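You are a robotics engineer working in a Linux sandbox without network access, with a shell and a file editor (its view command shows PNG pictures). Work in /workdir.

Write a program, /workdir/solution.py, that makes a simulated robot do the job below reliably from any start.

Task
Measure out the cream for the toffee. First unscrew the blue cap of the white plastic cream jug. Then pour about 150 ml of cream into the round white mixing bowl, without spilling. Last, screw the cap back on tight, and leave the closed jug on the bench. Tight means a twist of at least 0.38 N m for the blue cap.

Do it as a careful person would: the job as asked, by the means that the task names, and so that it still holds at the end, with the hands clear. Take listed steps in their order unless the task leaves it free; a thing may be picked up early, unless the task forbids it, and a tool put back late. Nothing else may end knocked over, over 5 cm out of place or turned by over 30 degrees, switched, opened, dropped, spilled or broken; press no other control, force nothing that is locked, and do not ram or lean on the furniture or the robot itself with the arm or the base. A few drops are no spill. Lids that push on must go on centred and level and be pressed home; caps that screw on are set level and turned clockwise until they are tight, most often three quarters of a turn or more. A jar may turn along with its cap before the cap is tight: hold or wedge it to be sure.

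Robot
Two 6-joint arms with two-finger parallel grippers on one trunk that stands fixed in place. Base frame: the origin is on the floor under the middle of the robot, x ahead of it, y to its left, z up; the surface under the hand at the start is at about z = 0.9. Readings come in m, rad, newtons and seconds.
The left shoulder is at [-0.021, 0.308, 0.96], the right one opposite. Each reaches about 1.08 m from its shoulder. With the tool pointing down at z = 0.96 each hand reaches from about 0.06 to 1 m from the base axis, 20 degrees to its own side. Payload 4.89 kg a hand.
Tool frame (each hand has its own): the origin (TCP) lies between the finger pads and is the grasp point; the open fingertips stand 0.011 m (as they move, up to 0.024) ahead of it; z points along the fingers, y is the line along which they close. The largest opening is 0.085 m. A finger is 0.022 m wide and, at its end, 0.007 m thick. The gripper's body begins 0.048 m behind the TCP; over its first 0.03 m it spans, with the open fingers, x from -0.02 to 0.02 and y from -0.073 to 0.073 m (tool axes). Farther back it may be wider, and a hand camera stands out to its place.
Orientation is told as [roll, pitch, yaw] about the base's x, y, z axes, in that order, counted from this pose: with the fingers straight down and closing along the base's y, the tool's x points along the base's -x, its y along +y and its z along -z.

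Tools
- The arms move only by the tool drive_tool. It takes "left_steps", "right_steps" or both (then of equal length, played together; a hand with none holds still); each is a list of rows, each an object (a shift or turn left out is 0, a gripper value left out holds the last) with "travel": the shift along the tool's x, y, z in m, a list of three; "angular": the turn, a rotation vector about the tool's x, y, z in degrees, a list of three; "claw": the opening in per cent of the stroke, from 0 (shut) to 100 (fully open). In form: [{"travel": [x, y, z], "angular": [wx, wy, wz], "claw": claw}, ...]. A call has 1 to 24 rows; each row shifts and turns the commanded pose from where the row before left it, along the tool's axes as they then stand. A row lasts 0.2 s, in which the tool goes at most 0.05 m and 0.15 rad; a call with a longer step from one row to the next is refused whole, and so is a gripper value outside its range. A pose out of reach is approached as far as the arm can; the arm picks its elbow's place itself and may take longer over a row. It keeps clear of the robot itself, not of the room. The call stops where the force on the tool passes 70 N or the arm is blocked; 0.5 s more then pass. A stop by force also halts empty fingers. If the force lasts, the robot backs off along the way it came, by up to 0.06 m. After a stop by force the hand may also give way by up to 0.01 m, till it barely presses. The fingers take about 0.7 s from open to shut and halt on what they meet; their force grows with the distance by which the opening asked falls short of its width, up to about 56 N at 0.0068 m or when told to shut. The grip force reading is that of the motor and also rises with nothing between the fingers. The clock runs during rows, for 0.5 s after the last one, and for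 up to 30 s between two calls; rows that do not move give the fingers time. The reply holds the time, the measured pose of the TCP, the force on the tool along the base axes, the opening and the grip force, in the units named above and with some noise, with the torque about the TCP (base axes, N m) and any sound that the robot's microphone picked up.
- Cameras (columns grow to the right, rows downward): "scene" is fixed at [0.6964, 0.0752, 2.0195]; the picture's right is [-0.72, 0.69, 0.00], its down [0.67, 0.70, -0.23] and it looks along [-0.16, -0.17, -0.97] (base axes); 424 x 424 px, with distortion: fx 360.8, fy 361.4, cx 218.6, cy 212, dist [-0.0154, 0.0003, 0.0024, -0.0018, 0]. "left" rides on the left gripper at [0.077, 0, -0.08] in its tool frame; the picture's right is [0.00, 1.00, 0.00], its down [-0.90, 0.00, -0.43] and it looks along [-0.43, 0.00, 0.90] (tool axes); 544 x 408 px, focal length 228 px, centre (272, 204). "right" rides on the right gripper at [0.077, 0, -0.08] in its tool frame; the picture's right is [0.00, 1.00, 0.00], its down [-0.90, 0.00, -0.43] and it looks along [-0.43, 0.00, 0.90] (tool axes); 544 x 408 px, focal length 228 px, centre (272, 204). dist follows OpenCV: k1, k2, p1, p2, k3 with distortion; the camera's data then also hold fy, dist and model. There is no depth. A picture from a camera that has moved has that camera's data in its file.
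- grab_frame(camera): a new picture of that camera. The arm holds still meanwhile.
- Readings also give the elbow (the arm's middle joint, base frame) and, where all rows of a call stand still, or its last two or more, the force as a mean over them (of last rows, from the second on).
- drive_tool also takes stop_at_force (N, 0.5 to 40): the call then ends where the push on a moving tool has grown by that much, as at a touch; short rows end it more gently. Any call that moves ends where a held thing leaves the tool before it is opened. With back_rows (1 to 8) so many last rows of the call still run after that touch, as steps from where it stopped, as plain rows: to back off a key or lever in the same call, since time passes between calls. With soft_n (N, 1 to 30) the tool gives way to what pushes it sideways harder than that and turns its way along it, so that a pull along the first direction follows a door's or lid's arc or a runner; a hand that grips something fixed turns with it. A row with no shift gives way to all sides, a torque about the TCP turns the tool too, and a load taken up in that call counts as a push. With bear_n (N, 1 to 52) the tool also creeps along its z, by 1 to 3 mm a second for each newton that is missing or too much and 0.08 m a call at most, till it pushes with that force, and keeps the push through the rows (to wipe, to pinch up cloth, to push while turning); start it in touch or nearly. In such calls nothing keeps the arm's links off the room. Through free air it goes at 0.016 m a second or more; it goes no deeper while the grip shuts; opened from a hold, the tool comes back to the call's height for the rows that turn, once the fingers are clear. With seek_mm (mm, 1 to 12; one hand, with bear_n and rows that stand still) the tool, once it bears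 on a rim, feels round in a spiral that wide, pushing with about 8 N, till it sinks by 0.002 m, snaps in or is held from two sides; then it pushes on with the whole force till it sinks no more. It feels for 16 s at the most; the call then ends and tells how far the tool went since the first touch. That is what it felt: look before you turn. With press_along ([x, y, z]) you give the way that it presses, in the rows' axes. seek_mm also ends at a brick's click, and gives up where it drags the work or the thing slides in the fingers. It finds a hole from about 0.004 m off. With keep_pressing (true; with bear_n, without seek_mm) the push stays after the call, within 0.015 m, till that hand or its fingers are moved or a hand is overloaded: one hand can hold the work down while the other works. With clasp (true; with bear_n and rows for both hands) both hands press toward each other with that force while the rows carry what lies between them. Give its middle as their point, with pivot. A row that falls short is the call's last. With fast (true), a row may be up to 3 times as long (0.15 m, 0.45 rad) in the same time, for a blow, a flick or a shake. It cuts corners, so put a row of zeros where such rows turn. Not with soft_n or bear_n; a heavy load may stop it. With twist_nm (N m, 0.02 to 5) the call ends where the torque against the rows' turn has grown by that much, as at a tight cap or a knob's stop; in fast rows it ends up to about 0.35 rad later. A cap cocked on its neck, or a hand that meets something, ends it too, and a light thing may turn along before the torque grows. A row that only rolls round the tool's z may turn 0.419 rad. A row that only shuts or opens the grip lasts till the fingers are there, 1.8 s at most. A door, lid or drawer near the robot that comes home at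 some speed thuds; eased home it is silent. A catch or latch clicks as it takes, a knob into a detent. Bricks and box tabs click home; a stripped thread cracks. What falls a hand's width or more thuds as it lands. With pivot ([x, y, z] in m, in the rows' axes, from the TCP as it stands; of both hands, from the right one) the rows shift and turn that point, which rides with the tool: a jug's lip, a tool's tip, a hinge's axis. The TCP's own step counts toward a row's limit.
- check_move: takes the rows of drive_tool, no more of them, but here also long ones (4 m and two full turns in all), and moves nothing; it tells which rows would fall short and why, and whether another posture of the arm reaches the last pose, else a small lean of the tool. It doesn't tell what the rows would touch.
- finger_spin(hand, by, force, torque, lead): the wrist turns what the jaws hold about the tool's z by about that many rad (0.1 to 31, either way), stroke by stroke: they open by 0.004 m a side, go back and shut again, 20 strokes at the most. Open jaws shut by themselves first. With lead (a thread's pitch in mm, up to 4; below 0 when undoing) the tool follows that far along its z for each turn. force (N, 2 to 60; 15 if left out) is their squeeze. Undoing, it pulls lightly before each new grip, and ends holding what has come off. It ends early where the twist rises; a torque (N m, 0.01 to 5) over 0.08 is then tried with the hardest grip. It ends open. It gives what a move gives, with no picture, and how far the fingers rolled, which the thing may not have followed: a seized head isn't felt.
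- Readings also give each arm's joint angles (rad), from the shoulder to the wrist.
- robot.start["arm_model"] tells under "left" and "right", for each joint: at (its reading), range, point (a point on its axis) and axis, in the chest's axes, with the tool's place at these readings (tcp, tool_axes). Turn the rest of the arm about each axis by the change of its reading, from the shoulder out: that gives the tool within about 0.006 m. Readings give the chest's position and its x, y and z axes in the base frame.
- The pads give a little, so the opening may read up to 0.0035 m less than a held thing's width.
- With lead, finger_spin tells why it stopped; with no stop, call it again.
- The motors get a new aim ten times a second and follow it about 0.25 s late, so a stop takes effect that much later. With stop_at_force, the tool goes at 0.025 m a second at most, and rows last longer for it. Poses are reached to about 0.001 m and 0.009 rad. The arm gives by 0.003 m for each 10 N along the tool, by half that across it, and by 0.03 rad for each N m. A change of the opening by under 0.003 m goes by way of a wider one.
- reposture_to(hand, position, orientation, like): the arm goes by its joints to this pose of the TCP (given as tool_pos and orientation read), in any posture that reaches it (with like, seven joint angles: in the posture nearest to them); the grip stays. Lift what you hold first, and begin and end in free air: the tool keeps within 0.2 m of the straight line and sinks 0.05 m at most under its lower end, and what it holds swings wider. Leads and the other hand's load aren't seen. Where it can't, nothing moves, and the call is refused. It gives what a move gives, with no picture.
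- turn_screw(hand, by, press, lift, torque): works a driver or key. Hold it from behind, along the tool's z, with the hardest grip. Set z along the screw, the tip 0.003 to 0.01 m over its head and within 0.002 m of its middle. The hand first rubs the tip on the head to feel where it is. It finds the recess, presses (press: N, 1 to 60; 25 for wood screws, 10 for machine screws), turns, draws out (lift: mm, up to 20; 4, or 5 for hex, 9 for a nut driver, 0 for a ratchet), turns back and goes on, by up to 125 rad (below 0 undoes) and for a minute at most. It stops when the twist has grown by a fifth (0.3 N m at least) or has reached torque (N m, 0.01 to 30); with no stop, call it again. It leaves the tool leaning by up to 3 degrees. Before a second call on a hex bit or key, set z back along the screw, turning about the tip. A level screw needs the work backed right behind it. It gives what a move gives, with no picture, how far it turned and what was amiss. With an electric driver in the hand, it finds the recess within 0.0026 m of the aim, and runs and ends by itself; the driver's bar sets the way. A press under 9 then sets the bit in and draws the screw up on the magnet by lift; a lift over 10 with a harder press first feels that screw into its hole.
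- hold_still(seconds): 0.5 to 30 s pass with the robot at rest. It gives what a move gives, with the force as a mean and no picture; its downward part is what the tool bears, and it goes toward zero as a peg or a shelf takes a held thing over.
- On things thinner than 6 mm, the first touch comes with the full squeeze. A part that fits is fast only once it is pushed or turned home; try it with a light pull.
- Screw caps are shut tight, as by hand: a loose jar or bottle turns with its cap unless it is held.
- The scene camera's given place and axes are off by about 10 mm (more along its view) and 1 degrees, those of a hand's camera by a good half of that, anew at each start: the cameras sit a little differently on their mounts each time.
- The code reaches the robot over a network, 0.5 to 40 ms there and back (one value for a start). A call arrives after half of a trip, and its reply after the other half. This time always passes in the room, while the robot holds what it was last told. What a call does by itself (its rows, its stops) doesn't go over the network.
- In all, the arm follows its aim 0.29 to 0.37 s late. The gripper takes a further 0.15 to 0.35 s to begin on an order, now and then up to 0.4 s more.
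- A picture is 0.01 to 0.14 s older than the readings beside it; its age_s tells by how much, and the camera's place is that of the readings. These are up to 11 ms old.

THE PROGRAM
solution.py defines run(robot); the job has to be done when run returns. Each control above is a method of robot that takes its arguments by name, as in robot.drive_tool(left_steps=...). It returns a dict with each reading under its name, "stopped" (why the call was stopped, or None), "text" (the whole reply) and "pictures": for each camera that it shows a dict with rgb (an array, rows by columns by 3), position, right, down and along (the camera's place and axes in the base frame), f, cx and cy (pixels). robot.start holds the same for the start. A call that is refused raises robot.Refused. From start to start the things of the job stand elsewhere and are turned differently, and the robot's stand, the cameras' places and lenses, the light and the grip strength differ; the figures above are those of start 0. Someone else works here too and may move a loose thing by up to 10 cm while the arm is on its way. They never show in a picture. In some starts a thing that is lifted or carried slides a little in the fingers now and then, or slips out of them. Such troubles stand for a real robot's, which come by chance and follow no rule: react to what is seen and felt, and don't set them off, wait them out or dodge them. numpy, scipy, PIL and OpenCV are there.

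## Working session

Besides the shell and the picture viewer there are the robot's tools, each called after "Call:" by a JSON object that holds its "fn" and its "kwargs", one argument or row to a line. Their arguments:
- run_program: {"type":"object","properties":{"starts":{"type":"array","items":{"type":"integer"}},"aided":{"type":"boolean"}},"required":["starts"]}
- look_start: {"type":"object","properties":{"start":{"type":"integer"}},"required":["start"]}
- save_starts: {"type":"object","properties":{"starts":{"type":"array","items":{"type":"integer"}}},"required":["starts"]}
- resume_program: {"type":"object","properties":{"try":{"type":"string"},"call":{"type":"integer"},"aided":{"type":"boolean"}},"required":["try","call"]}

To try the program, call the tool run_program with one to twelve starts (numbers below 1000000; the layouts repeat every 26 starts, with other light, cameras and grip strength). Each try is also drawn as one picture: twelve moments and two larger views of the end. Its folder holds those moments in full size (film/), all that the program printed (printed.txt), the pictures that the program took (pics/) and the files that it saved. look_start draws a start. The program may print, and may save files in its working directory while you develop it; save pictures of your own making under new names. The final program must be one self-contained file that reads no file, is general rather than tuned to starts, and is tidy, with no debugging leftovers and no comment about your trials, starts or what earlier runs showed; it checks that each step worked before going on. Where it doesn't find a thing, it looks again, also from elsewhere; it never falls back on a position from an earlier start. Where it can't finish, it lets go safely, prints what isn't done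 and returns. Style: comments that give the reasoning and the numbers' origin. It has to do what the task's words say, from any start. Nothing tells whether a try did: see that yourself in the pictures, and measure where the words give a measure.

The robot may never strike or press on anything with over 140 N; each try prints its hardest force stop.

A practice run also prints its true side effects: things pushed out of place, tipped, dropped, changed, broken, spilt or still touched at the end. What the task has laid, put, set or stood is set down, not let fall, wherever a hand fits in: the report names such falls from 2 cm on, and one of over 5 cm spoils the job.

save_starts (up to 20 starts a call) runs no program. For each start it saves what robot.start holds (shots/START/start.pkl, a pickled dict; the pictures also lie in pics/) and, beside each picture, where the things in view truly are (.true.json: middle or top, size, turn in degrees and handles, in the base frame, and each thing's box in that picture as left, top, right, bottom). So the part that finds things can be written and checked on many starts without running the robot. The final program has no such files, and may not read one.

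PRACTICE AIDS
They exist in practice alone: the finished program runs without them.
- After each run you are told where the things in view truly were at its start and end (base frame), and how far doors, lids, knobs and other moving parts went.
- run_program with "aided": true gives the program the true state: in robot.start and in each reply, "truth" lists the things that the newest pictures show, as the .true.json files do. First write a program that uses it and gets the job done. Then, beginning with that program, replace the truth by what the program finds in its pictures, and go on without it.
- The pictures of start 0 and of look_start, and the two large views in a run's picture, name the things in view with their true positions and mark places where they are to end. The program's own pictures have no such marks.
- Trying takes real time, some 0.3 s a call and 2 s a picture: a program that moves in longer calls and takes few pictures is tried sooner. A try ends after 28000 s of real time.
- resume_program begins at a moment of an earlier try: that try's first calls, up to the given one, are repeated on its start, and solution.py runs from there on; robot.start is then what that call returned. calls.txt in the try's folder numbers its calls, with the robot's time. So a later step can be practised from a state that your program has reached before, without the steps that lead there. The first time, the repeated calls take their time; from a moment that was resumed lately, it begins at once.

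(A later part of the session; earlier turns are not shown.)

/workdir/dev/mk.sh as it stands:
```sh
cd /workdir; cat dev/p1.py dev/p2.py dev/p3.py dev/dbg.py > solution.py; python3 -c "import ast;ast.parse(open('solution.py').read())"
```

```bash
cd /workdir; sed -n 1,330p dev/p3.py
```

```text
# ---------------------------------------------------------------- pouring

WANTED_ML = 150
NEWTONS_PER_ML = 0.00981        # cream is as dense as water to within 1 %
EMPTY_JUG_NEWTONS = 0.5
# The tilt at which cream reaches the lip, by the millilitres in the jug; worked out from its shape.
FILL_ML, BRIM_DEGREES = [329, 538, 749, 963, 1200, 1327, 1410], [92, 88, 84, 80, 75, 70, 60]
ML_PER_DEGREE = 53              # the slope of that table
LIP = np.array([0.0, 0.014, JUG_HEIGHT])


class Gauge:
    """How much cream has left the jug, told from its weight at the wrist.

    A mean over T seconds is good to 0.12 N / sqrt(T), or 9 ml for 2 s: too rough to stop on. So a
    particle filter ties the weighings together by how a jug pours: the surplus that stands above
    the lip runs off with a time constant of some 9 s. That gives the amount to about 5 ml.
    """

    COUNT, NOISE = 6000, 0.12

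    def __init__(self, hands, seconds):
        self.hands, self.random = hands, np.random.default_rng(0)
        self.full = self.random.normal(hands.load("left", seconds), self.NOISE / np.sqrt(seconds), self.COUNT)
        self.lag = np.exp(self.random.uniform(np.log(4), np.log(16), self.COUNT))
        self.poured, self.surplus = np.zeros(self.COUNT), np.zeros(self.COUNT)
        self.time = hands.reading["t"]

    def amount(self):
        return self.poured.mean()

    def flow(self):
        return np.mean(np.maximum(self.surplus, 0) / self.lag)

    def brim(self):
        left = (self.full.mean() - EMPTY_JUG_NEWTONS) / NEWTONS_PER_ML - self.amount()
        return np.interp(left, FILL_ML, BRIM_DEGREES)

    def begin(self):
        """The hand is at the brim's tilt; the jug, sagging in the pads, lags it by an unknown angle."""
        self.surplus = ML_PER_DEGREE * self.random.uniform(-17, 4, self.COUNT)
        self.time = self.hands.reading["t"]

    def tipped(self, degrees):
        self.surplus += self.random.normal(ML_PER_DEGREE * degrees, 8, self.COUNT)

    def weigh(self, seconds):
        weight = self.hands.load("left", seconds)
        if weight < 3:
            raise Trouble("the jug has left the hand")
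        elapsed, self.time = self.hands.reading["t"] - self.time, self.hands.reading["t"]
        # One guess in a hundred allows for the jug having just turned in the fingers.
        self.surplus += self.random.normal(0, np.where(self.random.random(self.COUNT) < 0.01, 150, 3))
        midway, gone = (np.maximum(self.surplus, 0) * (1 - np.exp(-t / self.lag))
                        for t in (elapsed - seconds / 2, elapsed))
        misfit = (self.full - NEWTONS_PER_ML * (self.poured + midway) - weight) ** 2 * seconds / self.NOISE ** 2
        odds = np.cumsum(np.exp((misfit.min() - misfit) / 2))
        kept = np.searchsorted(odds / odds[-1], (np.arange(self.COUNT) + 0.5) / self.COUNT)
        self.full, self.lag = self.full[kept], self.lag[kept] * self.random.lognormal(0, 0.03, self.COUNT)
        self.poured, self.surplus = (self.poured + gone)[kept], (self.surplus - gone)[kept]
        log("weigh", seconds, (self.full.mean() - weight) / NEWTONS_PER_ML, "est", self.amount(), self.poured.std(), "surplus", np.percentile(self.surplus, [25, 75]), "lag", self.lag.mean(), self.full.mean())


class Pourer:
    """The left hand with the open jug in it, steered by the jug's lip."""

    LIFT = 0.03 * UP

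    def __init__(self, hands, place, yaw):
        self.hands, self.yaw = hands, yaw
        tcp, axes = hands.pose("left")
        self.lip = place + turn(yaw * UP) @ LIP
        self.pivot = (self.lip - tcp) @ axes        # the lip in the tool frame
        self.grip = turn(-yaw * UP) @ axes          # the tool's axes in the jug's frame
        self.way = straight((tcp + self.LIFT, axes), (tcp + self.LIFT, axes), 1)
        hands.move("left", tcp + self.LIFT, pace=0.2)

    def plan(self, tilt):
        """Lay out the way to the bowl, arriving at this tilt (degrees), with the yaw that leaves most room.

        The jug tips as it goes, which keeps it low and the wrist under the shelf. The lip ends short
        of the bowl's middle, as the stream leaps ahead, and as low as the fingers clear the rim.
        """
        bowl, best = self.hands.room.bowl, -np.inf
        for yaw in np.radians([-10, 0, -20, 10, -30, -40]):
            lips = bowl + [(-0.025, -0.2, 0.09), (0, -0.1, 0.095), (0, -0.03, 0.085)] @ turn(yaw * UP).T
            stations = np.column_stack([[self.lip + self.LIFT, *lips], [self.yaw, (self.yaw + 2 * yaw) / 3, yaw, yaw],
                                        -np.radians([0, tilt / 2, tilt - 6, tilt])])
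            steps = np.vstack([np.linspace(a, b, 15) for a, b in zip(stations, stations[1:])])
            axes = Rotation.from_euler("ZX", steps[:, 3:]).as_matrix() @ self.grip
            way = steps[:, :3] - axes @ self.pivot, axes
            gap = min(self.hands.room_at("left", *way, with_jug=False).min(), 0.003)
            if gap > best:
                best, chosen = gap, way
        if best < -0.01:        # the model has the fingers open, 0.013 further out than they are
            raise Trouble("there is no room to pour")
        log("pour plan", best, chosen[0][-1])
        return chosen

    def go_to_bowl(self, tilt):
        self.way = self.plan(tilt)
        self.hands.follow("left", self.way, pace=0.5)

    def follow_bowl(self, tilt):
        """Hop to where the bowl now is, high enough for all of the jug to clear its rim."""
        way, hop = self.plan(tilt), 0.07 * UP
        self.hands.move("left", self.way[0][-1] + hop, pace=0.3)
        for height in (hop, 0):
            self.hands.move("left", way[0][-1] + height, way[1][-1], pace=0.3)
        self.way = way

    def tip(self, degrees):
        count = int(abs(degrees) // 3) + 1
        rows = [{"angular": (-self.grip[0] * degrees / count).tolist()}] * count
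        stop = self.hands.drive("left", rows, pivot=self.pivot.tolist())
        if stop:
            raise Trouble(stop)

    def trickle(self, gauge):
        """Keep a thin stream running, thinner toward the end, till the gauge tells the wanted amount."""
        for _ in range(50):
            gauge.weigh(2)
            missing = WANTED_ML - gauge.amount()
            if missing < 1 + 1.7 * gauge.flow():        # it runs on for half a weighing and the tip back
                return
            # A surplus of 55 ml makes 6 ml a second. Going by the upper quartile errs toward too little.
            degrees = min((min(missing + 10, 55) - np.percentile(gauge.surplus, 75)) / ML_PER_DEGREE, 1)
            if not -0.5 < degrees < 0.15:
                self.tip(degrees)
                gauge.tipped(degrees)
        raise Trouble("the cream does not run")

    def measure_out(self, gauge):
        """Pour, stop the stream, weigh at leisure, and top up if it is short."""
        gauge.begin()
        for _ in range(4):
            self.trickle(gauge)
            self.tip(-4)
            gauge.tipped(-4)
            gauge.weigh(15)
            if gauge.amount() > WANTED_ML - 6:
                return

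    def come_back(self):
        """Back along the way from wherever the hand is on it."""
        (tcps, axes), now = self.way, self.hands.pose("left")
        i = (np.linalg.norm(tcps - now[0], axis=1) + 0.1 * np.linalg.norm(axes - now[1], axis=(1, 2))).argmin()
        self.hands.follow("left", (np.array([now[0], *tcps[i::-1]]), np.array([now[1], *axes[i::-1]])), pace=0.5)


# ---------------------------------------------------------------- the job

# The jug is worked on to the right of the scale, clear of shelf and rack, with its handle turned
# away from the left hand. Its body is wider than the jaws, so that hand takes it by the waist; a
# roll of the wrist then tips it to the left, over the bowl.
WORK_SPOT, WORK_YAW = np.array([-0.12, -0.30, 0.0]), np.radians(-25)
WAIST, WAIST_LEAN = 0.177 * UP, np.radians(70)
WAIST_WIDTH, CAP_WIDTH, NECK_WIDTH = 0.059, 0.043, 0.027
CREAM_Z = BENCH_Z + 0.057               # the jug's centre of mass, with about a litre in it
TOP_GRIP_Z = CAP_ON_JUG + 0.005         # the fingertips just clear the handle
HOVER_Z = CAP_ON_JUG + 0.085            # from here the hand's camera sees the whole jug, past a held cap
OVER_JUG = tool_axes(WORK_YAW + np.pi / 2)      # the camera to the side, from where the handle shows best
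# Where a hand waits and looks over the bench: x, y, z from the foot of the scale, yaw, lean.
LOOKOUTS = {"left": [(-0.22, 0.08, 0.42, 0.0, 0.4), (-0.3, 0.0, 0.45, -0.7, 0.5)],
            "right": [(-0.33, -0.4, 0.42, 0.0, 0.3), (-0.15, -0.3, 0.45, 0.5, 0.0), (-0.2, -0.42, 0.35, 0.3, 0.7)]}
CAP_WAITS = np.array([-0.17, -0.42, 0.36])      # clear of the tipped jug, in sight of the bowl


class Job:
    def __init__(self, robot):
        self.hands = Hands(robot)
        self.room = None
        self.place = self.yaw = None    # the jug, as last seen; None once that can't be trusted
        self.capped = True              # whether the cap sits on the jug
        self.tight_z = None             # the cap's height before it was undone, as the right camera makes it
        self.gauge = None
        self.poured = False

    # ------------------------------------------------------------ looking

    def survey(self):
        """Find the bowl, and with it the furniture; true up the cameras."""
        hands = self.hands
        for hand in OTHER:
            error, score = mount_error(View(hands.picture(hand)), *hands.pose(hand))
            log("mount", hand, error, score)
            if score > 0.3:
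                hands.camera_error[hand] = error
        ahead = np.array([0.6, 0.05, BENCH_Z + SCALE_HEIGHT + BOWL_HEIGHT])
        for camera in ("scene", "left", "right"):
            rough, score = fit_bowl(hands.view(camera), ahead, 0.35)
            if score > 0.5:
                break
        else:
            hands.move("left", hands.pose("left")[0] + [-0.02, 0.04, 0.0])      # uncovers more, sees anew
            raise Trouble("the bowl is not to be seen")
        self.room = hands.room = Room(rough)
        # The scene camera's tilt makes up to 0.035 m on the bench; a hand's camera is nearer, and so better.
        for hand, lookout in (("left", 0), ("left", 1), ("right", 1)):
            self.park(hand, lookout)
            rim, score = fit_bowl(hands.view(hand), rough, 0.06)
            if score > 0.5:
                scene = hands.view("scene")
                rough, score = fit_bowl(scene, rim, 0.06)
                if score > 0.45:
                    hands.camera_error["scene"] += scene.axes @ (rim - rough)
                self.room = hands.room = Room(rim)
                log("bowl", rim, rough, score)
                return
        raise Trouble("the cameras don't agree on the bowl")

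    def park(self, hand, lookout=0, others_way=None):
        *offset, yaw, lean = LOOKOUTS[hand][lookout]
        self.hands.wait_near(hand, self.room.origin + offset, tool_axes(yaw, lean), others_way)

    def search(self, name, spot):
        """Apply `spot` to pictures from one place after another till it finds the thing."""
        found = spot(self.hands.view("scene"))
        for hand, lookout in (("right", 0), ("right", 1), ("right", 2), ("left", 1), ("left", 0)):
            if found is not None:
                break
            self.park(hand, lookout)
            found = spot(self.hands.view("scene"))
            if found is None:
                found = spot(self.hands.view(hand))
        if found is None:
            raise Trouble(f"the {name} is not to be seen")
        return found

    def spot_cap(self, view, z, misfit=0.19):
        """The cap's middle, if it shows at this height. The label's blue band misfits by 0.2 and more."""
        fits = [fit_cap(view, patch, z) for patch in blue_patches(view)]
        log("spot_cap", [(f[0], round(f[2], 3)) for f in fits])
        fits = [fit for fit in fits if fit[2] < misfit and self.room.on_bench(fit[0])]
        return min(fits, key=lambda fit: fit[2])[0] if fits else None

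    def spot_jug(self, view):
        """The jug's place and yaw: by its cap, or, while it is open, by its outline anywhere on the free bench."""
        if self.capped:
            cap = self.spot_cap(view, CAP_ON_JUG)
            fits = [] if cap is None else [fit_jug(view, cap, 0.012, True)]
        else:
            cells = [cell for cell in self.room.origin + lattice(0.6, 0.1) if self.room.is_free(cell, 0.0)]
            fits = [fit_jug(view, cell, 0.05, False) for cell in cells]
            fits = [fit for fit in fits if self.room.is_free(fit[0], 0.02)]
        best = max(fits, key=lambda fit: fit[2], default=(None, None, 0))
        log("spot_jug", *best, np.array(sorted(f[2] for f in fits)[-5:]))
        return best[:2] if best[2] > 0.42 else None

    def check_jug(self, hand, yaw=None):
        """Measure the jug from close by, to 2 mm, and see that nobody has moved it away."""
        view = self.hands.view(hand)
        near = self.spot_cap(view, CAP_ON_JUG, 0.08) if self.capped else self.place
        if near is not None:
            place, yaw, score = fit_jug(view, near, 0.008 if self.capped else 0.032, self.capped, yaw)
            log("check_jug", near, place, np.degrees(yaw), score, "was", self.place, np.degrees(self.yaw))
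            if self.capped:
                place = at_height(near, BENCH_Z)
            if score > 0.33 and np.linalg.norm(place - self.place) < 0.035:
                self.place, self.yaw, self.room.jug = place, yaw, place
                return
        raise Trouble("the jug is not where it was")

    def check_bowl(self):
        """Find the bowl again; tells whether it has been moved."""
        for camera in ("scene", "right", "left"):
            rim, score = fit_bowl(self.hands.view(camera), self.room.bowl, 0.12)
            log("check_bowl", camera, rim, score)
            if score > 0.45:
                moved = np.linalg.norm(rim - self.room.bowl) > 0.015
                if moved:
                    self.room.bowl = rim
                return moved
        raise Trouble("the bowl is not to be seen")

    def measure_cap(self, level):
        """The middle and the lean of the cap before the right hand's camera."""
        view = self.hands.view("right")
        fits = [fit_cap(view, patch, level=level) for patch in blue_patches(view)]
        middle, lean, misfit = min(fits, key=lambda fit: fit[2], default=(None, None, 1))
        log("measure_cap", middle, lean, misfit)
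        if misfit > 0.06:
            raise Trouble("the cap is not to be seen")
        return middle, lean

    def holds(self, hand, width):
        return abs(self.hands.width(hand) - width) < 0.007

    # ------------------------------------------------------------ handling the jug

    def carry_way(self, share):
        """Points on the way of the jug's top to the work spot: first away from the scale, then along it."""
        share = share[:, None]
        shift = self.room.origin + WORK_SPOT - self.place
        return at_height(self.place, TOP_GRIP_Z) + shift * np.hstack([share ** 2, 1 - (1 - share) ** 2, share])

    def plan_carry(self):
        """A grip on the jug's top: hand, yaw from the handle, lean, the turn it can give the jug, joint angles.

        By the shelf or the rack only a leaning hand fits, and the whole turn may take a second grip.
        """
        needed = wrap(WORK_YAW - self.yaw)
        # The cap is round, but the open neck has to be taken across its flat sides.
        yaws = self.yaw + np.radians(np.arange(0, 360, 15 if self.capped else 180))
        yaw, lean, part = (a.reshape(-1, 1) for a in np.meshgrid(yaws, np.radians([0, 20, 35, 50, 65]), [1, 0.5, 0]))
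        share, back = np.array([0, *np.linspace(0, 1, 7), 1]), np.array([0.08] + [0] * 7 + [0.08])
        axes = tool_axes(yaw + part * needed * share, lean)
        tcps = self.carry_way(share) - back[:, None] * axes[..., 2]
        plans = []
        for hand in ("right", "left") if self.capped else ("left",):
            joints = self.hands.arms[hand].joints(tcps, axes)
            gap = self.hands.clearance(hand, joints, with_jug=False, with_other=False).min(1)
            gap[abs(np.diff(joints, axis=1)).max((1, 2)) > 2] = -1      # the wrist would pass its end
            # In order of weight: room to spare, getting done with one grip, the right hand, an upright hand.
            cost = (1000 * (gap < 0.008) + 100 * np.maximum(0.03 - gap, 0) + 0.5 * (hand == "left")
                    + (0.5 * (1 - part) * abs(needed) + 0.5 * lean)[:, 0]
                    + 0.05 * np.nan_to_num(abs(joints[:, 0] - self.hands.joints(hand))).max(1))
            i = cost.argmin()
            plans.append((cost[i], hand, yaw[i, 0] - self.yaw, lean[i, 0], part[i, 0] * needed, joints[i]))
            log("plan", hand, cost[i], gap[i], np.degrees(plans[-1][2:5]))
        if min(plans)[0] > 1000:
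            raise Trouble("there is no room to take hold of the jug")
        return min(plans)[1:]

    def carry_jug(self):
        """Take the jug by its top toward the work spot."""
        hands = self.hands
        hand, across, lean, spin, joints = self.plan_carry()
```

```bash
cd /workdir; sed -n 331,800p dev/p3.py
```

```text
        self.park(OTHER[hand], others_way=joints)
        axes = tool_axes(self.yaw + across, lean)
        hands.travel(hand, at_height(self.place, TOP_GRIP_Z) - 0.08 * axes[:, 2], axes)
        self.check_jug(hand, self.yaw)
        if not self.capped:
            axes = tool_axes(self.yaw + across, lean)
        top = at_height(self.place, TOP_GRIP_Z)
        self.reach(hand, top, axes, 0.045 * axes[:, 2])
        self.take(hand, CAP_WIDTH if self.capped else NECK_WIDTH)
        lift = 0.02 * UP        # low over the bench, but with room to slide a little in the fingers
        hands.move(hand, top + lift, pace=0.2)
        share = np.linspace(0, 1, 40)
        hands.follow(hand, (self.carry_way(share) + lift, turn(share[:, None] * spin * UP) @ axes), pace=0.7)
        self.set_down(hand, TOP_GRIP_Z - CREAM_Z)
        tcp, axes = hands.pose(hand)
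        self.place = self.room.jug = at_height(tcp, BENCH_Z)
        self.yaw = wrap(self.yaw + spin)
        hands.move(hand, tcp - 0.08 * axes[:, 2])

    def reach(self, hand, tcp, axes, approach):
        """Bring open fingers round a thing, feeling for a touch over the last stretch."""
        self.hands.move(hand, tcp - approach, axes)
        if self.hands.move(hand, tcp, axes, stop_at_force=3):
            self.hands.move(hand, tcp - approach, axes, pace=0.2)
            raise Trouble(f"the {hand} hand met something on its way in")
        self.hands.settle(hand, tcp, axes)

    def take(self, hand, width):
        self.hands.grip(hand, 0)
        if not self.holds(hand, width):
            raise Trouble(f"the {hand} hand shut to {self.hands.width(hand):.3f} m instead of {width} m")

    def set_down(self, hand, hang):
        """Stand the jug on the bench and let go. Its centre of mass is `hang` under the TCP."""
        hands = self.hands
        weights, torques = zip(*[(hands.load(hand, 0.5), hands.reading[hand + "_wrist_torque"]) for _ in range(4)])
        weight = np.mean(weights)
        if weight > 3:
            # A jug that has turned in the fingers pulls at the wrist like a pendulum; that tells its lean.
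            tcp, axes = hands.pose(hand)
            lean = np.clip(at_height(np.mean(torques, 0), 0) / (weight * hang), -0.25, 0.25)
            log("set_down", weight, np.degrees(lean))
            if np.linalg.norm(lean) > 0.02:
                hands.move(hand, tcp, turn(lean) @ axes)
            if not hands.move(hand, tcp - 0.05 * UP, pace=0.07, stop_at_force=0.75 * weight):
                raise Trouble("the bench was not felt under the jug")
        hands.grip(hand, 100)

    def hover(self):
        self.hands.travel("right", at_height(self.place, HOVER_Z), OVER_JUG)
        self.check_jug("right")

    def at_work_spot(self):
        return np.linalg.norm(self.place - self.room.origin - WORK_SPOT) < 0.035 and abs(self.yaw - WORK_YAW) < 0.25

    def hold_jug(self):
        """Get the jug to the work spot and into the left hand, with the right hand over it."""
        if self.holds("left", WAIST_WIDTH):
            return
        if self.place is None:
            self.place, self.yaw = self.search("jug", self.spot_jug)
            self.room.jug = self.place
        for _ in range(5):
            if self.at_work_spot():
                if np.linalg.norm(self.hands.pose("left")[0] - at_height(self.place, HOVER_Z)) < 0.12:
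                    self.park("left")
                self.hover()
                if self.at_work_spot():
                    break
            self.carry_jug()
        else:
            raise Trouble("the jug could not be brought to the work spot")
        self.hands.travel("left", self.place + WAIST - 0.11 * heading(self.yaw), tool_axes(self.yaw, WAIST_LEAN))
        self.check_jug("right", self.yaw)
        self.reach("left", self.place + WAIST, tool_axes(self.yaw, WAIST_LEAN), 0.065 * heading(self.yaw))
        self.take("left", WAIST_WIDTH)
        self.check_jug("right", self.yaw)

    # ------------------------------------------------------------ handling the cap

    def spin_cap(self, **how):
        """Turn the cap on the jug till finger_spin stops; gives why, and how far the fingers rolled."""
        self.reach("right", at_height(self.place, TOP_GRIP_Z + 0.002), OVER_JUG, -0.025 * UP)
        rolled = 0.0
        for _ in range(3):
            stop = self.hands.call("finger_spin", hand="right", **how)
            rolled += self.hands.reading.get("fingers rolled", 0.0)
            if stop:
                break
        return stop, rolled

    def seat_cap(self):
        """Set the held cap level on the neck, and let go of it."""
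        hands = self.hands
        middle, lean = self.measure_cap(level=False)
        tcp, axes = hands.pose("right")
        # The picture tells the lean to about 0.06 rad; more than that is a cap that turned in the fingers.
        righting = turn(-lean) if np.linalg.norm(lean) > 0.08 else np.eye(3)
        # Started in its thread, the cap sits 0.003 m higher than tight; caught on the rim, 0.011 m or more.
        seated, axes = at_height(self.place, CAP_ON_JUG + 0.003) + righting @ (tcp - middle), righting @ axes
        hands.settle("right", seated + 0.02 * UP, axes)
        hands.move("right", seated - 0.008 * UP, axes, pace=0.04, stop_at_force=4)
        log("touch", hands.pose("right")[0] - seated)
        if hands.pose("right")[0][2] > seated[2] + 0.003:
            hands.drive("right", [{}] * 3, bear_n=8, seek_mm=6)
            log("seek", hands.pose("right")[0] - seated)
        if abs(hands.pose("right")[0][2] - seated[2] + 0.001) > 0.005:
            raise Trouble("the cap did not find the neck")
        hands.grip("right", 100)
        self.capped = True
        hands.move("right", at_height(self.place, HOVER_Z), OVER_JUG)
        self.check_jug("right", self.yaw)

    def over_bench(self, point):
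        """Take the right hand over a point on the bench, turned so that it has most room to go down."""
        hands = self.hands
        axes = tool_axes(np.radians(np.arange(-165, 180, 15)))
        gaps = np.min([hands.room_at("right", at_height(point, BENCH_Z + z), axes) for z in (0.06, 0.12)], 0)
        axes = axes[np.argmax(np.minimum(gaps, 0.04) - 0.001 * axes[:, 0, 0])]
        hands.travel("right", at_height(point, BENCH_Z + 0.12), axes)
        return axes

    def fetch_cap(self):
        """Pick the cap up from the bench, if it has left the hand."""
        hands = self.hands
        if self.capped or self.holds("right", CAP_WIDTH):
            return
        hands.grip("right", 100)
        if self.place is None:
            self.place, self.yaw = self.search("jug", self.spot_jug)
            self.room.jug = self.place
        axes = self.over_bench(self.search("cap", lambda view: self.spot_cap(view, CAP_ON_BENCH)))
        cap = self.spot_cap(hands.view("right"), CAP_ON_BENCH, 0.08)
        if cap is None or np.linalg.norm((cap - hands.pose("right")[0])[:2]) > 0.04:
            raise Trouble("the cap is not where it was")
        # The fingertips run 0.024 m ahead of the TCP as they shut.
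        self.reach("right", at_height(cap, BENCH_Z + 0.025), axes, -0.02 * UP)
        self.take("right", CAP_WIDTH)
        hands.move("right", at_height(cap, BENCH_Z + 0.12))
        hands.wait_near("right", self.room.origin + CAP_WAITS, OVER_JUG)

    def lay_cap_down(self):
        if self.capped or not self.holds("right", CAP_WIDTH):
            return
        if self.place is None:
            self.place, self.yaw = self.search("jug", self.spot_jug)
            self.room.jug = self.place
        spots = self.room.origin + WORK_SPOT + circle(0.14, 12)[0]
        self.over_bench(spots[self.hands.room_at("right", spots + 0.1 * UP, TOOL_DOWN).argmax()])
        self.hands.move("right", self.hands.pose("right")[0] - 0.12 * UP, stop_at_force=4)
        self.hands.grip("right", 100)

    # ------------------------------------------------------------ the steps

    def unscrew(self):
        hands = self.hands
        if not self.capped:
            return
        self.hold_jug()
        if self.tight_z is None:
            self.tight_z = self.measure_cap(level=True)[0][2]
        stop, _ = self.spin_cap(by=-12, force=50, torque=1.5, lead=-3)
        if "come off" not in stop:
            raise Trouble(f"the cap did not come off: {stop}")
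        tcp = hands.pose("right")[0]
        self.capped = False
        if hands.move("right", tcp + 0.02 * UP, stop_at_force=8):
            self.capped = True
            raise Trouble("the cap still hangs on its thread")
        hands.move("right", at_height(tcp, HOVER_Z))

    def pour(self):
        hands = self.hands
        if self.poured:
            return
        self.fetch_cap()
        self.hold_jug()
        hands.wait_near("right", self.room.origin + CAP_WAITS, OVER_JUG)
        self.check_bowl()
        pourer = Pourer(hands, self.place, self.yaw)
        try:
            if hands.load("left", 0.5) < 3:
                raise Trouble("the jug did not come up with the hand")
            self.gauge = self.gauge or Gauge(hands, 20)
            # On the way the cream stays 12 degrees under the lip, more than a slide in the fingers makes.
            pourer.go_to_bowl(self.gauge.brim() - 12)
            if self.check_bowl():
                pourer.follow_bowl(self.gauge.brim() - 12)
            pourer.tip(11)
            pourer.measure_out(self.gauge)
            self.poured = True
        finally:
            if self.holds("left", WAIST_WIDTH):
                pourer.come_back()
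                # The jug has turned in the pads; let go, it stands plumb again for the cap.
                self.set_down("left", BENCH_Z + WAIST[2] - CREAM_Z)
                hands.move("left", hands.pose("left")[0] - 0.11 * heading(self.yaw), pace=0.3)

    def screw_on(self):
        hands = self.hands
        self.fetch_cap()
        self.hold_jug()
        if not self.capped:
            self.seat_cap()
        # Half as much again as the 0.38 N m asked for: the wrist's reading is good to 0.02 N m.
        stop, rolled = self.spin_cap(by=14, force=30, torque=0.6, lead=3)
        if "rose to the torque" not in stop:
            raise Trouble(f"the cap did not come tight: {stop}")
        hands.grip("right", 100)
        hands.move("right", at_height(self.place, HOVER_Z))
        self.hover()
        # A cocked cap is tight as well, but early and high. Three quarters of a turn sink it by 0.003 m.
        high = self.measure_cap(level=True)[0][2] - self.tight_z
        log("TIGHT", rolled, high)
        if high > (0.003 if rolled > np.pi else 0.0015):
            self.unscrew()
            raise Trouble("the cap went on crooked")

    def stand_back(self):
        """Let go of the jug and take both hands out of the way; a cap that is off stays in the hand."""
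        if self.room is None:
            return
        self.place = None
        for hand in ("right", "left"):
            if self.hands.width(hand) < 0.08 and (hand == "left" or self.capped or not self.holds(hand, CAP_WIDTH)):
                self.hands.grip(hand, 100)
        for hand in ("right", "left"):
            self.hands.rise(hand, BENCH_Z + JUG_HEIGHT + 0.04)
            self.park(hand)

    def attempt(self, step, tries=8):
        """Run a step; after any trouble stand back and go at it afresh. Tells whether it was done."""
        for again in range(tries):
            try:
                if again:
                    self.stand_back()
                step()
                return True
            except Trouble as trouble:
                print(f"{step.__name__}: {trouble}")
        return False


def run(robot):
    job = Job(robot)
    opened = job.attempt(job.survey) and job.attempt(job.unscrew)
    if opened:
        job.attempt(job.pour)
    closed = opened and job.attempt(job.screw_on)       # an opened jug is closed even if nothing was poured
    job.attempt(job.lay_cap_down, tries=3)
    clear = job.attempt(job.stand_back, tries=2)
    amount = job.gauge.amount() if job.gauge else 0.0
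    for done, step in ((opened, "unscrewing the cap"), (job.poured and abs(amount - WANTED_ML) < 20, "pouring 150 ml"),
                       (closed, "screwing the cap on tight"), (clear, "taking the hands clear")):
        if not done:
            print("Not done:", step)
    print(f"Poured {amount:.0f} ml of cream, by weight.")
```

```bash
cd /workdir; sh dev/mk.sh; cat dev/t_plan.py; cat dev/util.py; nproc; ls runs
```

```text
"""Kinematic dry run with true places: checks the planners."""
import sys; sys.path.insert(0,'/workdir/dev')
from util import *
exec(open('dev/p1.py').read()+open('dev/p2.py').read()+open('dev/p3.py').read())
L=[]
def log(*a): L.append(a)
class Rb:
    class Refused(Exception): pass
def mk(s,place=None,yaw=None):
    d,T=shot(s); r=Rb(); r.start=dict(d); J=Job(r); H=J.hands; H.mins=[]; H.rows=0
    def follow(hand,path,pace=1.0,**o):
        q=H.arms[hand].joints(*path)
        g=H.clearance(hand,q,with_jug=False); H.mins.append((round(float(g[3:].min()),3),hand[0],sys._getframe(1).f_code.co_name,sys._getframe(2).f_code.co_name,sys._getframe(2).f_lineno))
        assert not np.isnan(q).any()
        if abs(np.diff(q,axis=0)).max()>1: H.mins.append((-9,'jump'))
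        touch=sys._getframe(2).f_code.co_name=='set_down' and 'stop_at_force' in o
        i=24 if touch else -1
        H.reading[hand+'_tool_pos']=path[0][i]; H.reading[hand+'_orientation']=Rotation.from_matrix(path[1][i]@TOOL_DOWN).as_euler('xyz'); H.reading[hand+'_joint angles']=np.insert(q[i],2,0)
        return touch
    H.follow=follow; H.grip=lambda h,p:0; H.load=lambda h,t:10; H.reading['left_wrist_torque']=H.reading['right_wrist_torque']=[0,0,0]
    J.holds=lambda h,w:sys._getframe(1).f_code.co_name=="take"
    J.check_jug=lambda *a:None
    J.room=H.room=Room(T['bowl'])
    J.place=T['neck'] if place is None else J.room.origin+place; J.yaw=wrap(T['yaw']) if yaw is None else yaw; J.room.jug=J.place
    return J,H
if __name__=='__main__':
  rnd=np.random.default_rng(int(sys.argv[2]) if len(sys.argv)>2 else 0)
  for s in range(26):
    L.clear(); t0=time.time()
    if sys.argv[1]=='true': J,H=mk(s)
    elif sys.argv[1]=='rand': J,H=mk(s,np.array([rnd.uniform(-.26,.19),rnd.uniform(-.54,-.17),0]),rnd.uniform(-3.14,3.14))
    else: J,H=mk(s,np.array([rnd.uniform(-.26,.12),rnd.uniform(-.42,-.17),0]),rnd.uniform(-3.14,3.14)); J.capped=False
    p0=(J.place-J.room.origin)[:2].round(2),round(np.degrees(J.yaw))
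    try:
        J.park('left'); J.hold_jug(); H.wait_near("right", J.room.origin + CAP_WAITS, OVER_JUG); L.append(("w",H.pose("right")[0]-J.room.origin)); J.hover(); J.stand_back()
        if sys.argv[1]=='true':
            for a in (("right", 0), ("right", 1), ("right", 2), ("left", 1), ("left", 0)): J.park(*a)
        res='ok'
    except Trouble as t: res='TROUBLE '+str(t)
    print(s,*p0,res,[(l[1][0],round(l[2],1),l[4].round().astype(int).tolist()) for l in L if l[0]=='plan'].__repr__().replace('np.float64',''),sorted(H.mins)[:2],[l[1].round(2) for l in L if l[0]=='w'],'%.1fs'%(time.time()-t0),flush=True)
import json,pickle,glob,sys,time
import numpy as np, cv2
np.set_printoptions(precision=4,suppress=True,linewidth=200)
def loadpic(f):
    c=json.load(open(f.replace('.png','.json'))); c['rgb']=cv2.imread(f)[:,:,::-1].copy(); return c
def shot(s):
    d=pickle.load(open(f'/workdir/shots/{s}/start.pkl','rb')); T={}
    for c in ['scene','left','right']:
        for t in json.load(open(f'/workdir/shots/{s}/pics/000_{c}.true.json'))['things']: T[t['name']]=t
    j=T['cream jug']; y=np.radians(j['yaw']); T['neck']=np.array([j['centre'][0]-0.0108*np.cos(y),j['centre'][1]-0.0108*np.sin(y),0.9]); T['yaw']=y
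    T['bowl']=np.array(T['white mixing bowl']['centre'][:2]+[1.107])+[0.0025,0,0]
    return d,T
def overlay(v,pts,k=3,box=None,size=None,txt=''):
    im=cv2.resize(v.rgb.astype(np.uint8)[:,:,::-1],None,fx=k,fy=k,interpolation=cv2.INTER_CUBIC)
    q=(v.project(pts)+0.5)*k
    for x,y in q: cv2.circle(im,(int(x),int(y)),1,(0,0,255),-1)
    if size:
        c=(q.min(0)+q.max(0))/2; r=int((q.max(0)-q.min(0)).max()*1.4); im=cv2.resize(cv2.getRectSubPix(im,(r,r),tuple(map(float,c))),(size,size),interpolation=cv2.INTER_AREA)
    elif box: im=im[box[1]*k:box[3]*k,box[0]*k:box[2]*k].copy()
    cv2.putText(im,txt,(2,12),0,0.42,(0,255,0),1)
    return im
def tile(ims,n,f='/workdir/dev/m.png'):
    ims=ims+[ims[0]*0]*(-len(ims)%n); cv2.imwrite(f,np.vstack([np.hstack(ims[i:i+n]) for i in range(0,len(ims),n)]))
def calib(G,run,hand):
    import ast
    f=sorted(glob.glob(f'/workdir/runs/{run}/pics/000_{hand}.png'))[0]
    s=int(run.split('start')[1]); d=pickle.load(open(f'/workdir/shots/{s}/start.pkl','rb'))
    R=G['Rotation'].from_euler('xyz',d[hand+'_orientation']).as_matrix()@G['TOOL_DOWN']
    return G['mount_error'](G['View'](loadpic(f)),np.array(d[hand+'_tool_pos']),R)[0]
def rview(G,run,name,err=None):
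    v=G['View'](loadpic(f'/workdir/runs/{run}/pics/{name}.png'))
    if err is not None: v.eye+=err@v.axes
    return v
2
002_start1
004_start23
005_start23
006_start23
007_start23
008_start23
009_start23
010_start7
011_start7
012_start7
013_start7
014_start0
014_start7
015_start23
```

```bash
cd /workdir; (python3 dev/t_plan.py rand 0 > /tmp/rand0.txt 2>&1; python3 dev/t_plan.py open 0 > /tmp/open0.txt 2>&1; python3 dev/t_plan.py true > /tmp/true.txt 2>&1) > /dev/null 2>&1 &
```

```text
(no output)
```

Call:
{"fn": "run_program", "kwargs": {
  "starts": [1014],
  "aided": true
}}

```text
start 1014: the program ran to its end; ended at 314 s after 137 calls; force stops 0; side effects: none; picture: runs/018_start1014/film.png
truly, at the start (base frame, m): cream jug middle [0.738, -0.319, 1.024], turned 154.0 degrees; white mixing bowl middle [0.642, 0.122, 1.042], turned 180.0 degrees; pin magnet middle [0.762, 0.052, 1.316], turned 0.0 degrees; round cake tin middle [0.434, -0.662, 1.183], turned -140.0 degrees; bench scale tare key middle [0.5, 0.051, 0.939], slid to -0.0 (shut 0.0, open 0.002); bench scale power key middle [0.5, 0.191, 0.939], slid to -0.0 (shut 0.0, open 0.002); blue cap middle [0.748, -0.323, 1.144], turned 154.0 degrees
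truly, at the end (base frame, m): cream jug middle [0.528, -0.178, 1.024], turned -28.0 degrees; white mixing bowl middle [0.642, 0.122, 1.042], turned 180.0 degrees; blue cap middle [0.518, -0.172, 1.144], turned -115.0 degrees; pin magnet middle [0.762, 0.052, 1.316], turned 0.0 degrees; hob power key middle [0.487, 0.337, 0.964], slid to -0.0 (shut 0.0, open 0.002); bench scale power key middle [0.5, 0.191, 0.939], slid to -0.0 (shut 0.0, open 0.002); butter piece middle [0.619, 0.401, 1.059], turned -168.0 degrees; hob plus key middle [0.487, 0.385, 0.964], slid to -0.0 (shut 0.0, open 0.002); bench scale tare key middle [0.5, 0.051, 0.939], slid to -0.0 (shut 0.0, open 0.002); butter piece middle [0.68, 0.395, 1.063], turned -162.0 degrees; hob minus key middle [0.487, 0.423, 0.964], slid to -0.0 (shut 0.0, open 0.002); round cake tin middle [0.434, -0.662, 1.183], turned -140.0 degrees; butter piece middle [0.61, 0.488, 1.066], turned 180.0 degrees; bench scale middle [0.603, 0.122, 0.939], turned -90.0 degrees; butter piece middle [0.672, 0.453, 1.058], turned -166.0 degrees
truly, parts that move: bench scale tare key slides from 0 (shut) to 2 (open) mm: -0 at the start, -0 to -0 on the way, -0 at the end; bench scale power key slides from 0 (shut) to 2 (open) mm: -0 at the start, -0 to -0 on the way, -0 at the end; hob power key slides from 0 (shut) to 2 (open) mm: -0 at the start, -0 to -0 on the way, -0 at the end; hob plus key slides from 0 (shut) to 2 (open) mm: -0 at the start, -0 to -0 on the way, -0 at the end; hob minus key slides from 0 (shut) to 2 (open) mm: -0 at the start, -0 to -0 on the way, -0 at the end
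.6249] lag 7.318 10.333
[201] weigh 2 153.189 est 142.019 8.857 surplus [15.3149 38.8793] lag 8.228 10.333
[204] weigh 2 145.137 est 147.348 6.005 surplus [ 9.9401 28.4102] lag 8.311 10.334
[220] weigh 15 159.277 est 156.373 3.331 surplus [-192.6525 -170.6439] lag 9.684 10.333
[231] set_down 8.820 [-2.1654  1.0827  0.    ]
[236]   STOP drive_tool stopped in row 13 (left hand): the force on the tool changed by as much as was asked; the commanded pose now l 
[241]     true cream jug [0.528, -0.177, 1.024] -27.000 0
[241]     true blue cap [0.519, -0.173, 1.219] 154.000 0
[241] check_jug [ 0.5176 -0.1739  0.9   ] [ 0.5196 -0.1719  0.9   ] -26.000 0.633 was [ 0.5176 -0.1739  0.9   ] -25.000
[245]     true cream jug [0.528, -0.177, 1.024] -27.000 0
[245]     true blue cap [0.52, -0.173, 1.219] 154.000 0
[245] check_jug [ 0.5196 -0.1719  0.9   ] [ 0.5201 -0.1724  0.9   ] -26.000 0.654 was [ 0.5196 -0.1719  0.9   ] -26.000
[252]     true cream jug [0.529, -0.177, 1.024] -26.000 0
[252]     true blue cap [0.519, -0.173, 1.219] 154.000 0
[252] check_jug [ 0.5201 -0.1724  0.9   ] [ 0.5201 -0.1719  0.9   ] -25.000 0.618 was [ 0.5201 -0.1724  0.9   ] -26.000
[252]     true cream jug [0.529, -0.177, 1.024] -26.000 0
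[252]     true blue cap [0.519, -0.173, 1.219] 154.000 0
[252] measure_cap [ 0.5203 -0.1741  1.2165] [ 0.0522 -0.0184  0.    ] 0.022
[260]   STOP drive_tool stopped in row 17 (right hand): the force on the tool changed by as much as was asked; the commanded pose now  
[260] touch [-0.0002 -0.0012 -0.0022]
[263]     true cream jug [0.528, -0.177, 1.024] -26.000 0
[263]     true blue cap [0.519, -0.172, 1.147] 154.000 0
[263] spot_cap [(array([ 0.52  , -0.1713,  1.1446]), np.float64(0.02))]
[263] check_jug [ 0.52   -0.1713  1.1446] [ 0.5205 -0.1703  0.9   ] -27.000 0.584 was [ 0.5201 -0.1719  0.9   ] -25.000
[298]   STOP finger_spin the twist at the wrist rose to the torque asked for 4.311
[304]     true cream jug [0.528, -0.178, 1.024] -28.000 0
[304]     true blue cap [0.518, -0.172, 1.144] -115.000 0
[304] spot_cap [(array([ 0.5194, -0.1724,  1.1438]), np.float64(0.013))]
[304] check_jug [ 0.5194 -0.1724  1.1438] [ 0.5199 -0.1714  0.9   ] -27.000 0.572 was [ 0.52   -0.1713  0.9   ] -27.000
[304]     true cream jug [0.528, -0.178, 1.024] -28.000 0
[304]     true blue cap [0.518, -0.172, 1.144] -115.000 0
[304] measure_cap [ 0.5196 -0.1723  1.1432] [0. 0. 0.] 0.013
[304] TIGHT 4.311 -0.000
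Poured 156 ml of cream, by weight.
[314] END real 842.717 cpu 11.532
```

Call:
{"fn": "run_program", "kwargs": {
  "starts": [1025],
  "aided": true
}}

```text
start 1025: the program ran to its end; ended at 427 s after 162 calls; force stops 0; side effects: none; picture: runs/019_start1025/film.png
truly, at the start (base frame, m): cream jug middle [0.492, -0.178, 1.024], turned 41.0 degrees; white mixing bowl middle [0.692, 0.272, 1.042], turned 180.0 degrees; blue cap middle [0.484, -0.185, 1.144], turned 41.0 degrees; round cake tin middle [0.485, -0.512, 1.183], turned -140.0 degrees; bench scale tare key middle [0.55, 0.201, 0.939], slid to -0.0 (shut 0.0, open 0.002)
truly, at the end (base frame, m): cream jug middle [0.568, -0.026, 1.024], turned -33.0 degrees; white mixing bowl middle [0.692, 0.272, 1.042], turned -180.0 degrees; blue cap middle [0.559, -0.02, 1.144], turned -122.0 degrees; hob power key middle [0.537, 0.487, 0.964], slid to -0.0 (shut 0.0, open 0.002); pin magnet middle [0.812, 0.202, 1.316], turned 0.0 degrees; butter piece middle [0.669, 0.551, 1.059], turned -168.0 degrees; bench scale power key middle [0.55, 0.341, 0.939], slid to -0.0 (shut 0.0, open 0.002); hob plus key middle [0.537, 0.535, 0.964], slid to -0.0 (shut 0.0, open 0.002); butter piece middle [0.73, 0.545, 1.063], turned -162.0 degrees; hob minus key middle [0.537, 0.573, 0.964], slid to -0.0 (shut 0.0, open 0.002); bench scale tare key middle [0.55, 0.201, 0.939], slid to -0.0 (shut 0.0, open 0.002); butter piece middle [0.66, 0.638, 1.066], turned -180.0 degrees; bench scale middle [0.653, 0.272, 0.939], turned -90.0 degrees; butter piece middle [0.722, 0.603, 1.058], turned -166.0 degrees
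truly, parts that move: bench scale tare key slides from 0 (shut) to 2 (open) mm: -0 at the start, -0 to -0 on the way, -0 at the end; hob power key slides from 0 (shut) to 2 (open) mm: -0 at the start, -0 to -0 on the way, -0 at the end; bench scale power key slides from 0 (shut) to 2 (open) mm: -0 at the start, -0 to -0 on the way, -0 at the end; hob plus key slides from 0 (shut) to 2 (open) mm: -0 at the start, -0 to -0 on the way, -0 at the end; hob minus key slides from 0 (shut) to 2 (open) mm: -0 at the start, -0 to -0 on the way, -0 at the end
the commanded pose now  
[298] touch [-0.0011 -0.0003  0.0109]
[301]   STOP drive_tool stopped in row 3 (right hand): it sank and bears again, or is held from two sides; the commanded pose is now t 
[301] seek [-0.0011 -0.0003  0.0051]
screw_on: the cap did not find the neck
[313]     true cream jug [0.57, -0.026, 1.024] -32.000 0
[313]     true blue cap [0.326, -0.093, 1.312] 86.000 18
[313] spot_jug [ 0.554  -0.0145  0.9   ] -0.524 0.506 [0.3134 0.3422 0.3649 0.3658 0.5056]
[346]     true cream jug [0.57, -0.026, 1.024] -32.000 0
[346]     true blue cap [0.555, -0.015, 1.222] 150.000 1
[346] check_jug [ 0.554  -0.0145  0.9   ] [ 0.5585 -0.0215  0.9   ] -31.000 0.701 was [ 0.554  -0.0145  0.9   ] -30.000
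[355]     true cream jug [0.57, -0.026, 1.024] -32.000 0
[355]     true blue cap [0.555, -0.016, 1.222] 150.000 1
[355] check_jug [ 0.5585 -0.0215  0.9   ] [ 0.559 -0.021  0.9  ] -32.000 0.684 was [ 0.5585 -0.0215  0.9   ] -31.000
[362]     true cream jug [0.57, -0.027, 1.024] -32.000 0
[362]     true blue cap [0.555, -0.016, 1.222] 150.000 1
[362] check_jug [ 0.559 -0.021  0.9  ] [ 0.559 -0.021  0.9  ] -33.000 0.582 was [ 0.559 -0.021  0.9  ] -32.000
[362]     true cream jug [0.57, -0.027, 1.024] -32.000 0
[362]     true blue cap [0.555, -0.016, 1.222] 150.000 1
[362] measure_cap [ 0.5545 -0.0164  1.2191] [ 0.0507 -0.0211  0.    ] 0.020
[369]   STOP drive_tool stopped in row 18 (right hand): the force on the tool changed by as much as was asked; the commanded pose now  
[369] touch [ 0.0012 -0.0007 -0.0037]
[373]     true cream jug [0.569, -0.027, 1.024] -32.000 0
[373]     true blue cap [0.56, -0.021, 1.147] 150.000 0
[373] spot_cap [(array([ 0.5596, -0.0204,  1.1441]), np.float64(0.021))]
[373] check_jug [ 0.5596 -0.0204  1.1441] [ 0.5591 -0.0199  0.9   ] -33.000 0.583 was [ 0.559 -0.021  0.9  ] -33.000
[406]   STOP finger_spin the twist at the wrist rose to the torque asked for 4.590
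[415]     true cream jug [0.568, -0.026, 1.024] -33.000 0
[415]     true blue cap [0.559, -0.02, 1.144] -122.000 0
[415] spot_cap [(array([ 0.5571, -0.0206,  1.1435]), np.float64(0.023))]
[415] check_jug [ 0.5571 -0.0206  1.1435] [ 0.5571 -0.0186  0.9   ] -35.000 0.569 was [ 0.5596 -0.0204  0.9   ] -33.000
[415]     true cream jug [0.568, -0.026, 1.024] -33.000 0
[415]     true blue cap [0.559, -0.02, 1.144] -122.000 0
[415] measure_cap [ 0.5575 -0.0194  1.1409] [0. 0. 0.] 0.019
[415] TIGHT 4.590 0.000
Poured 160 ml of cream, by weight.
[427] END real 1468.185 cpu 63.813
```

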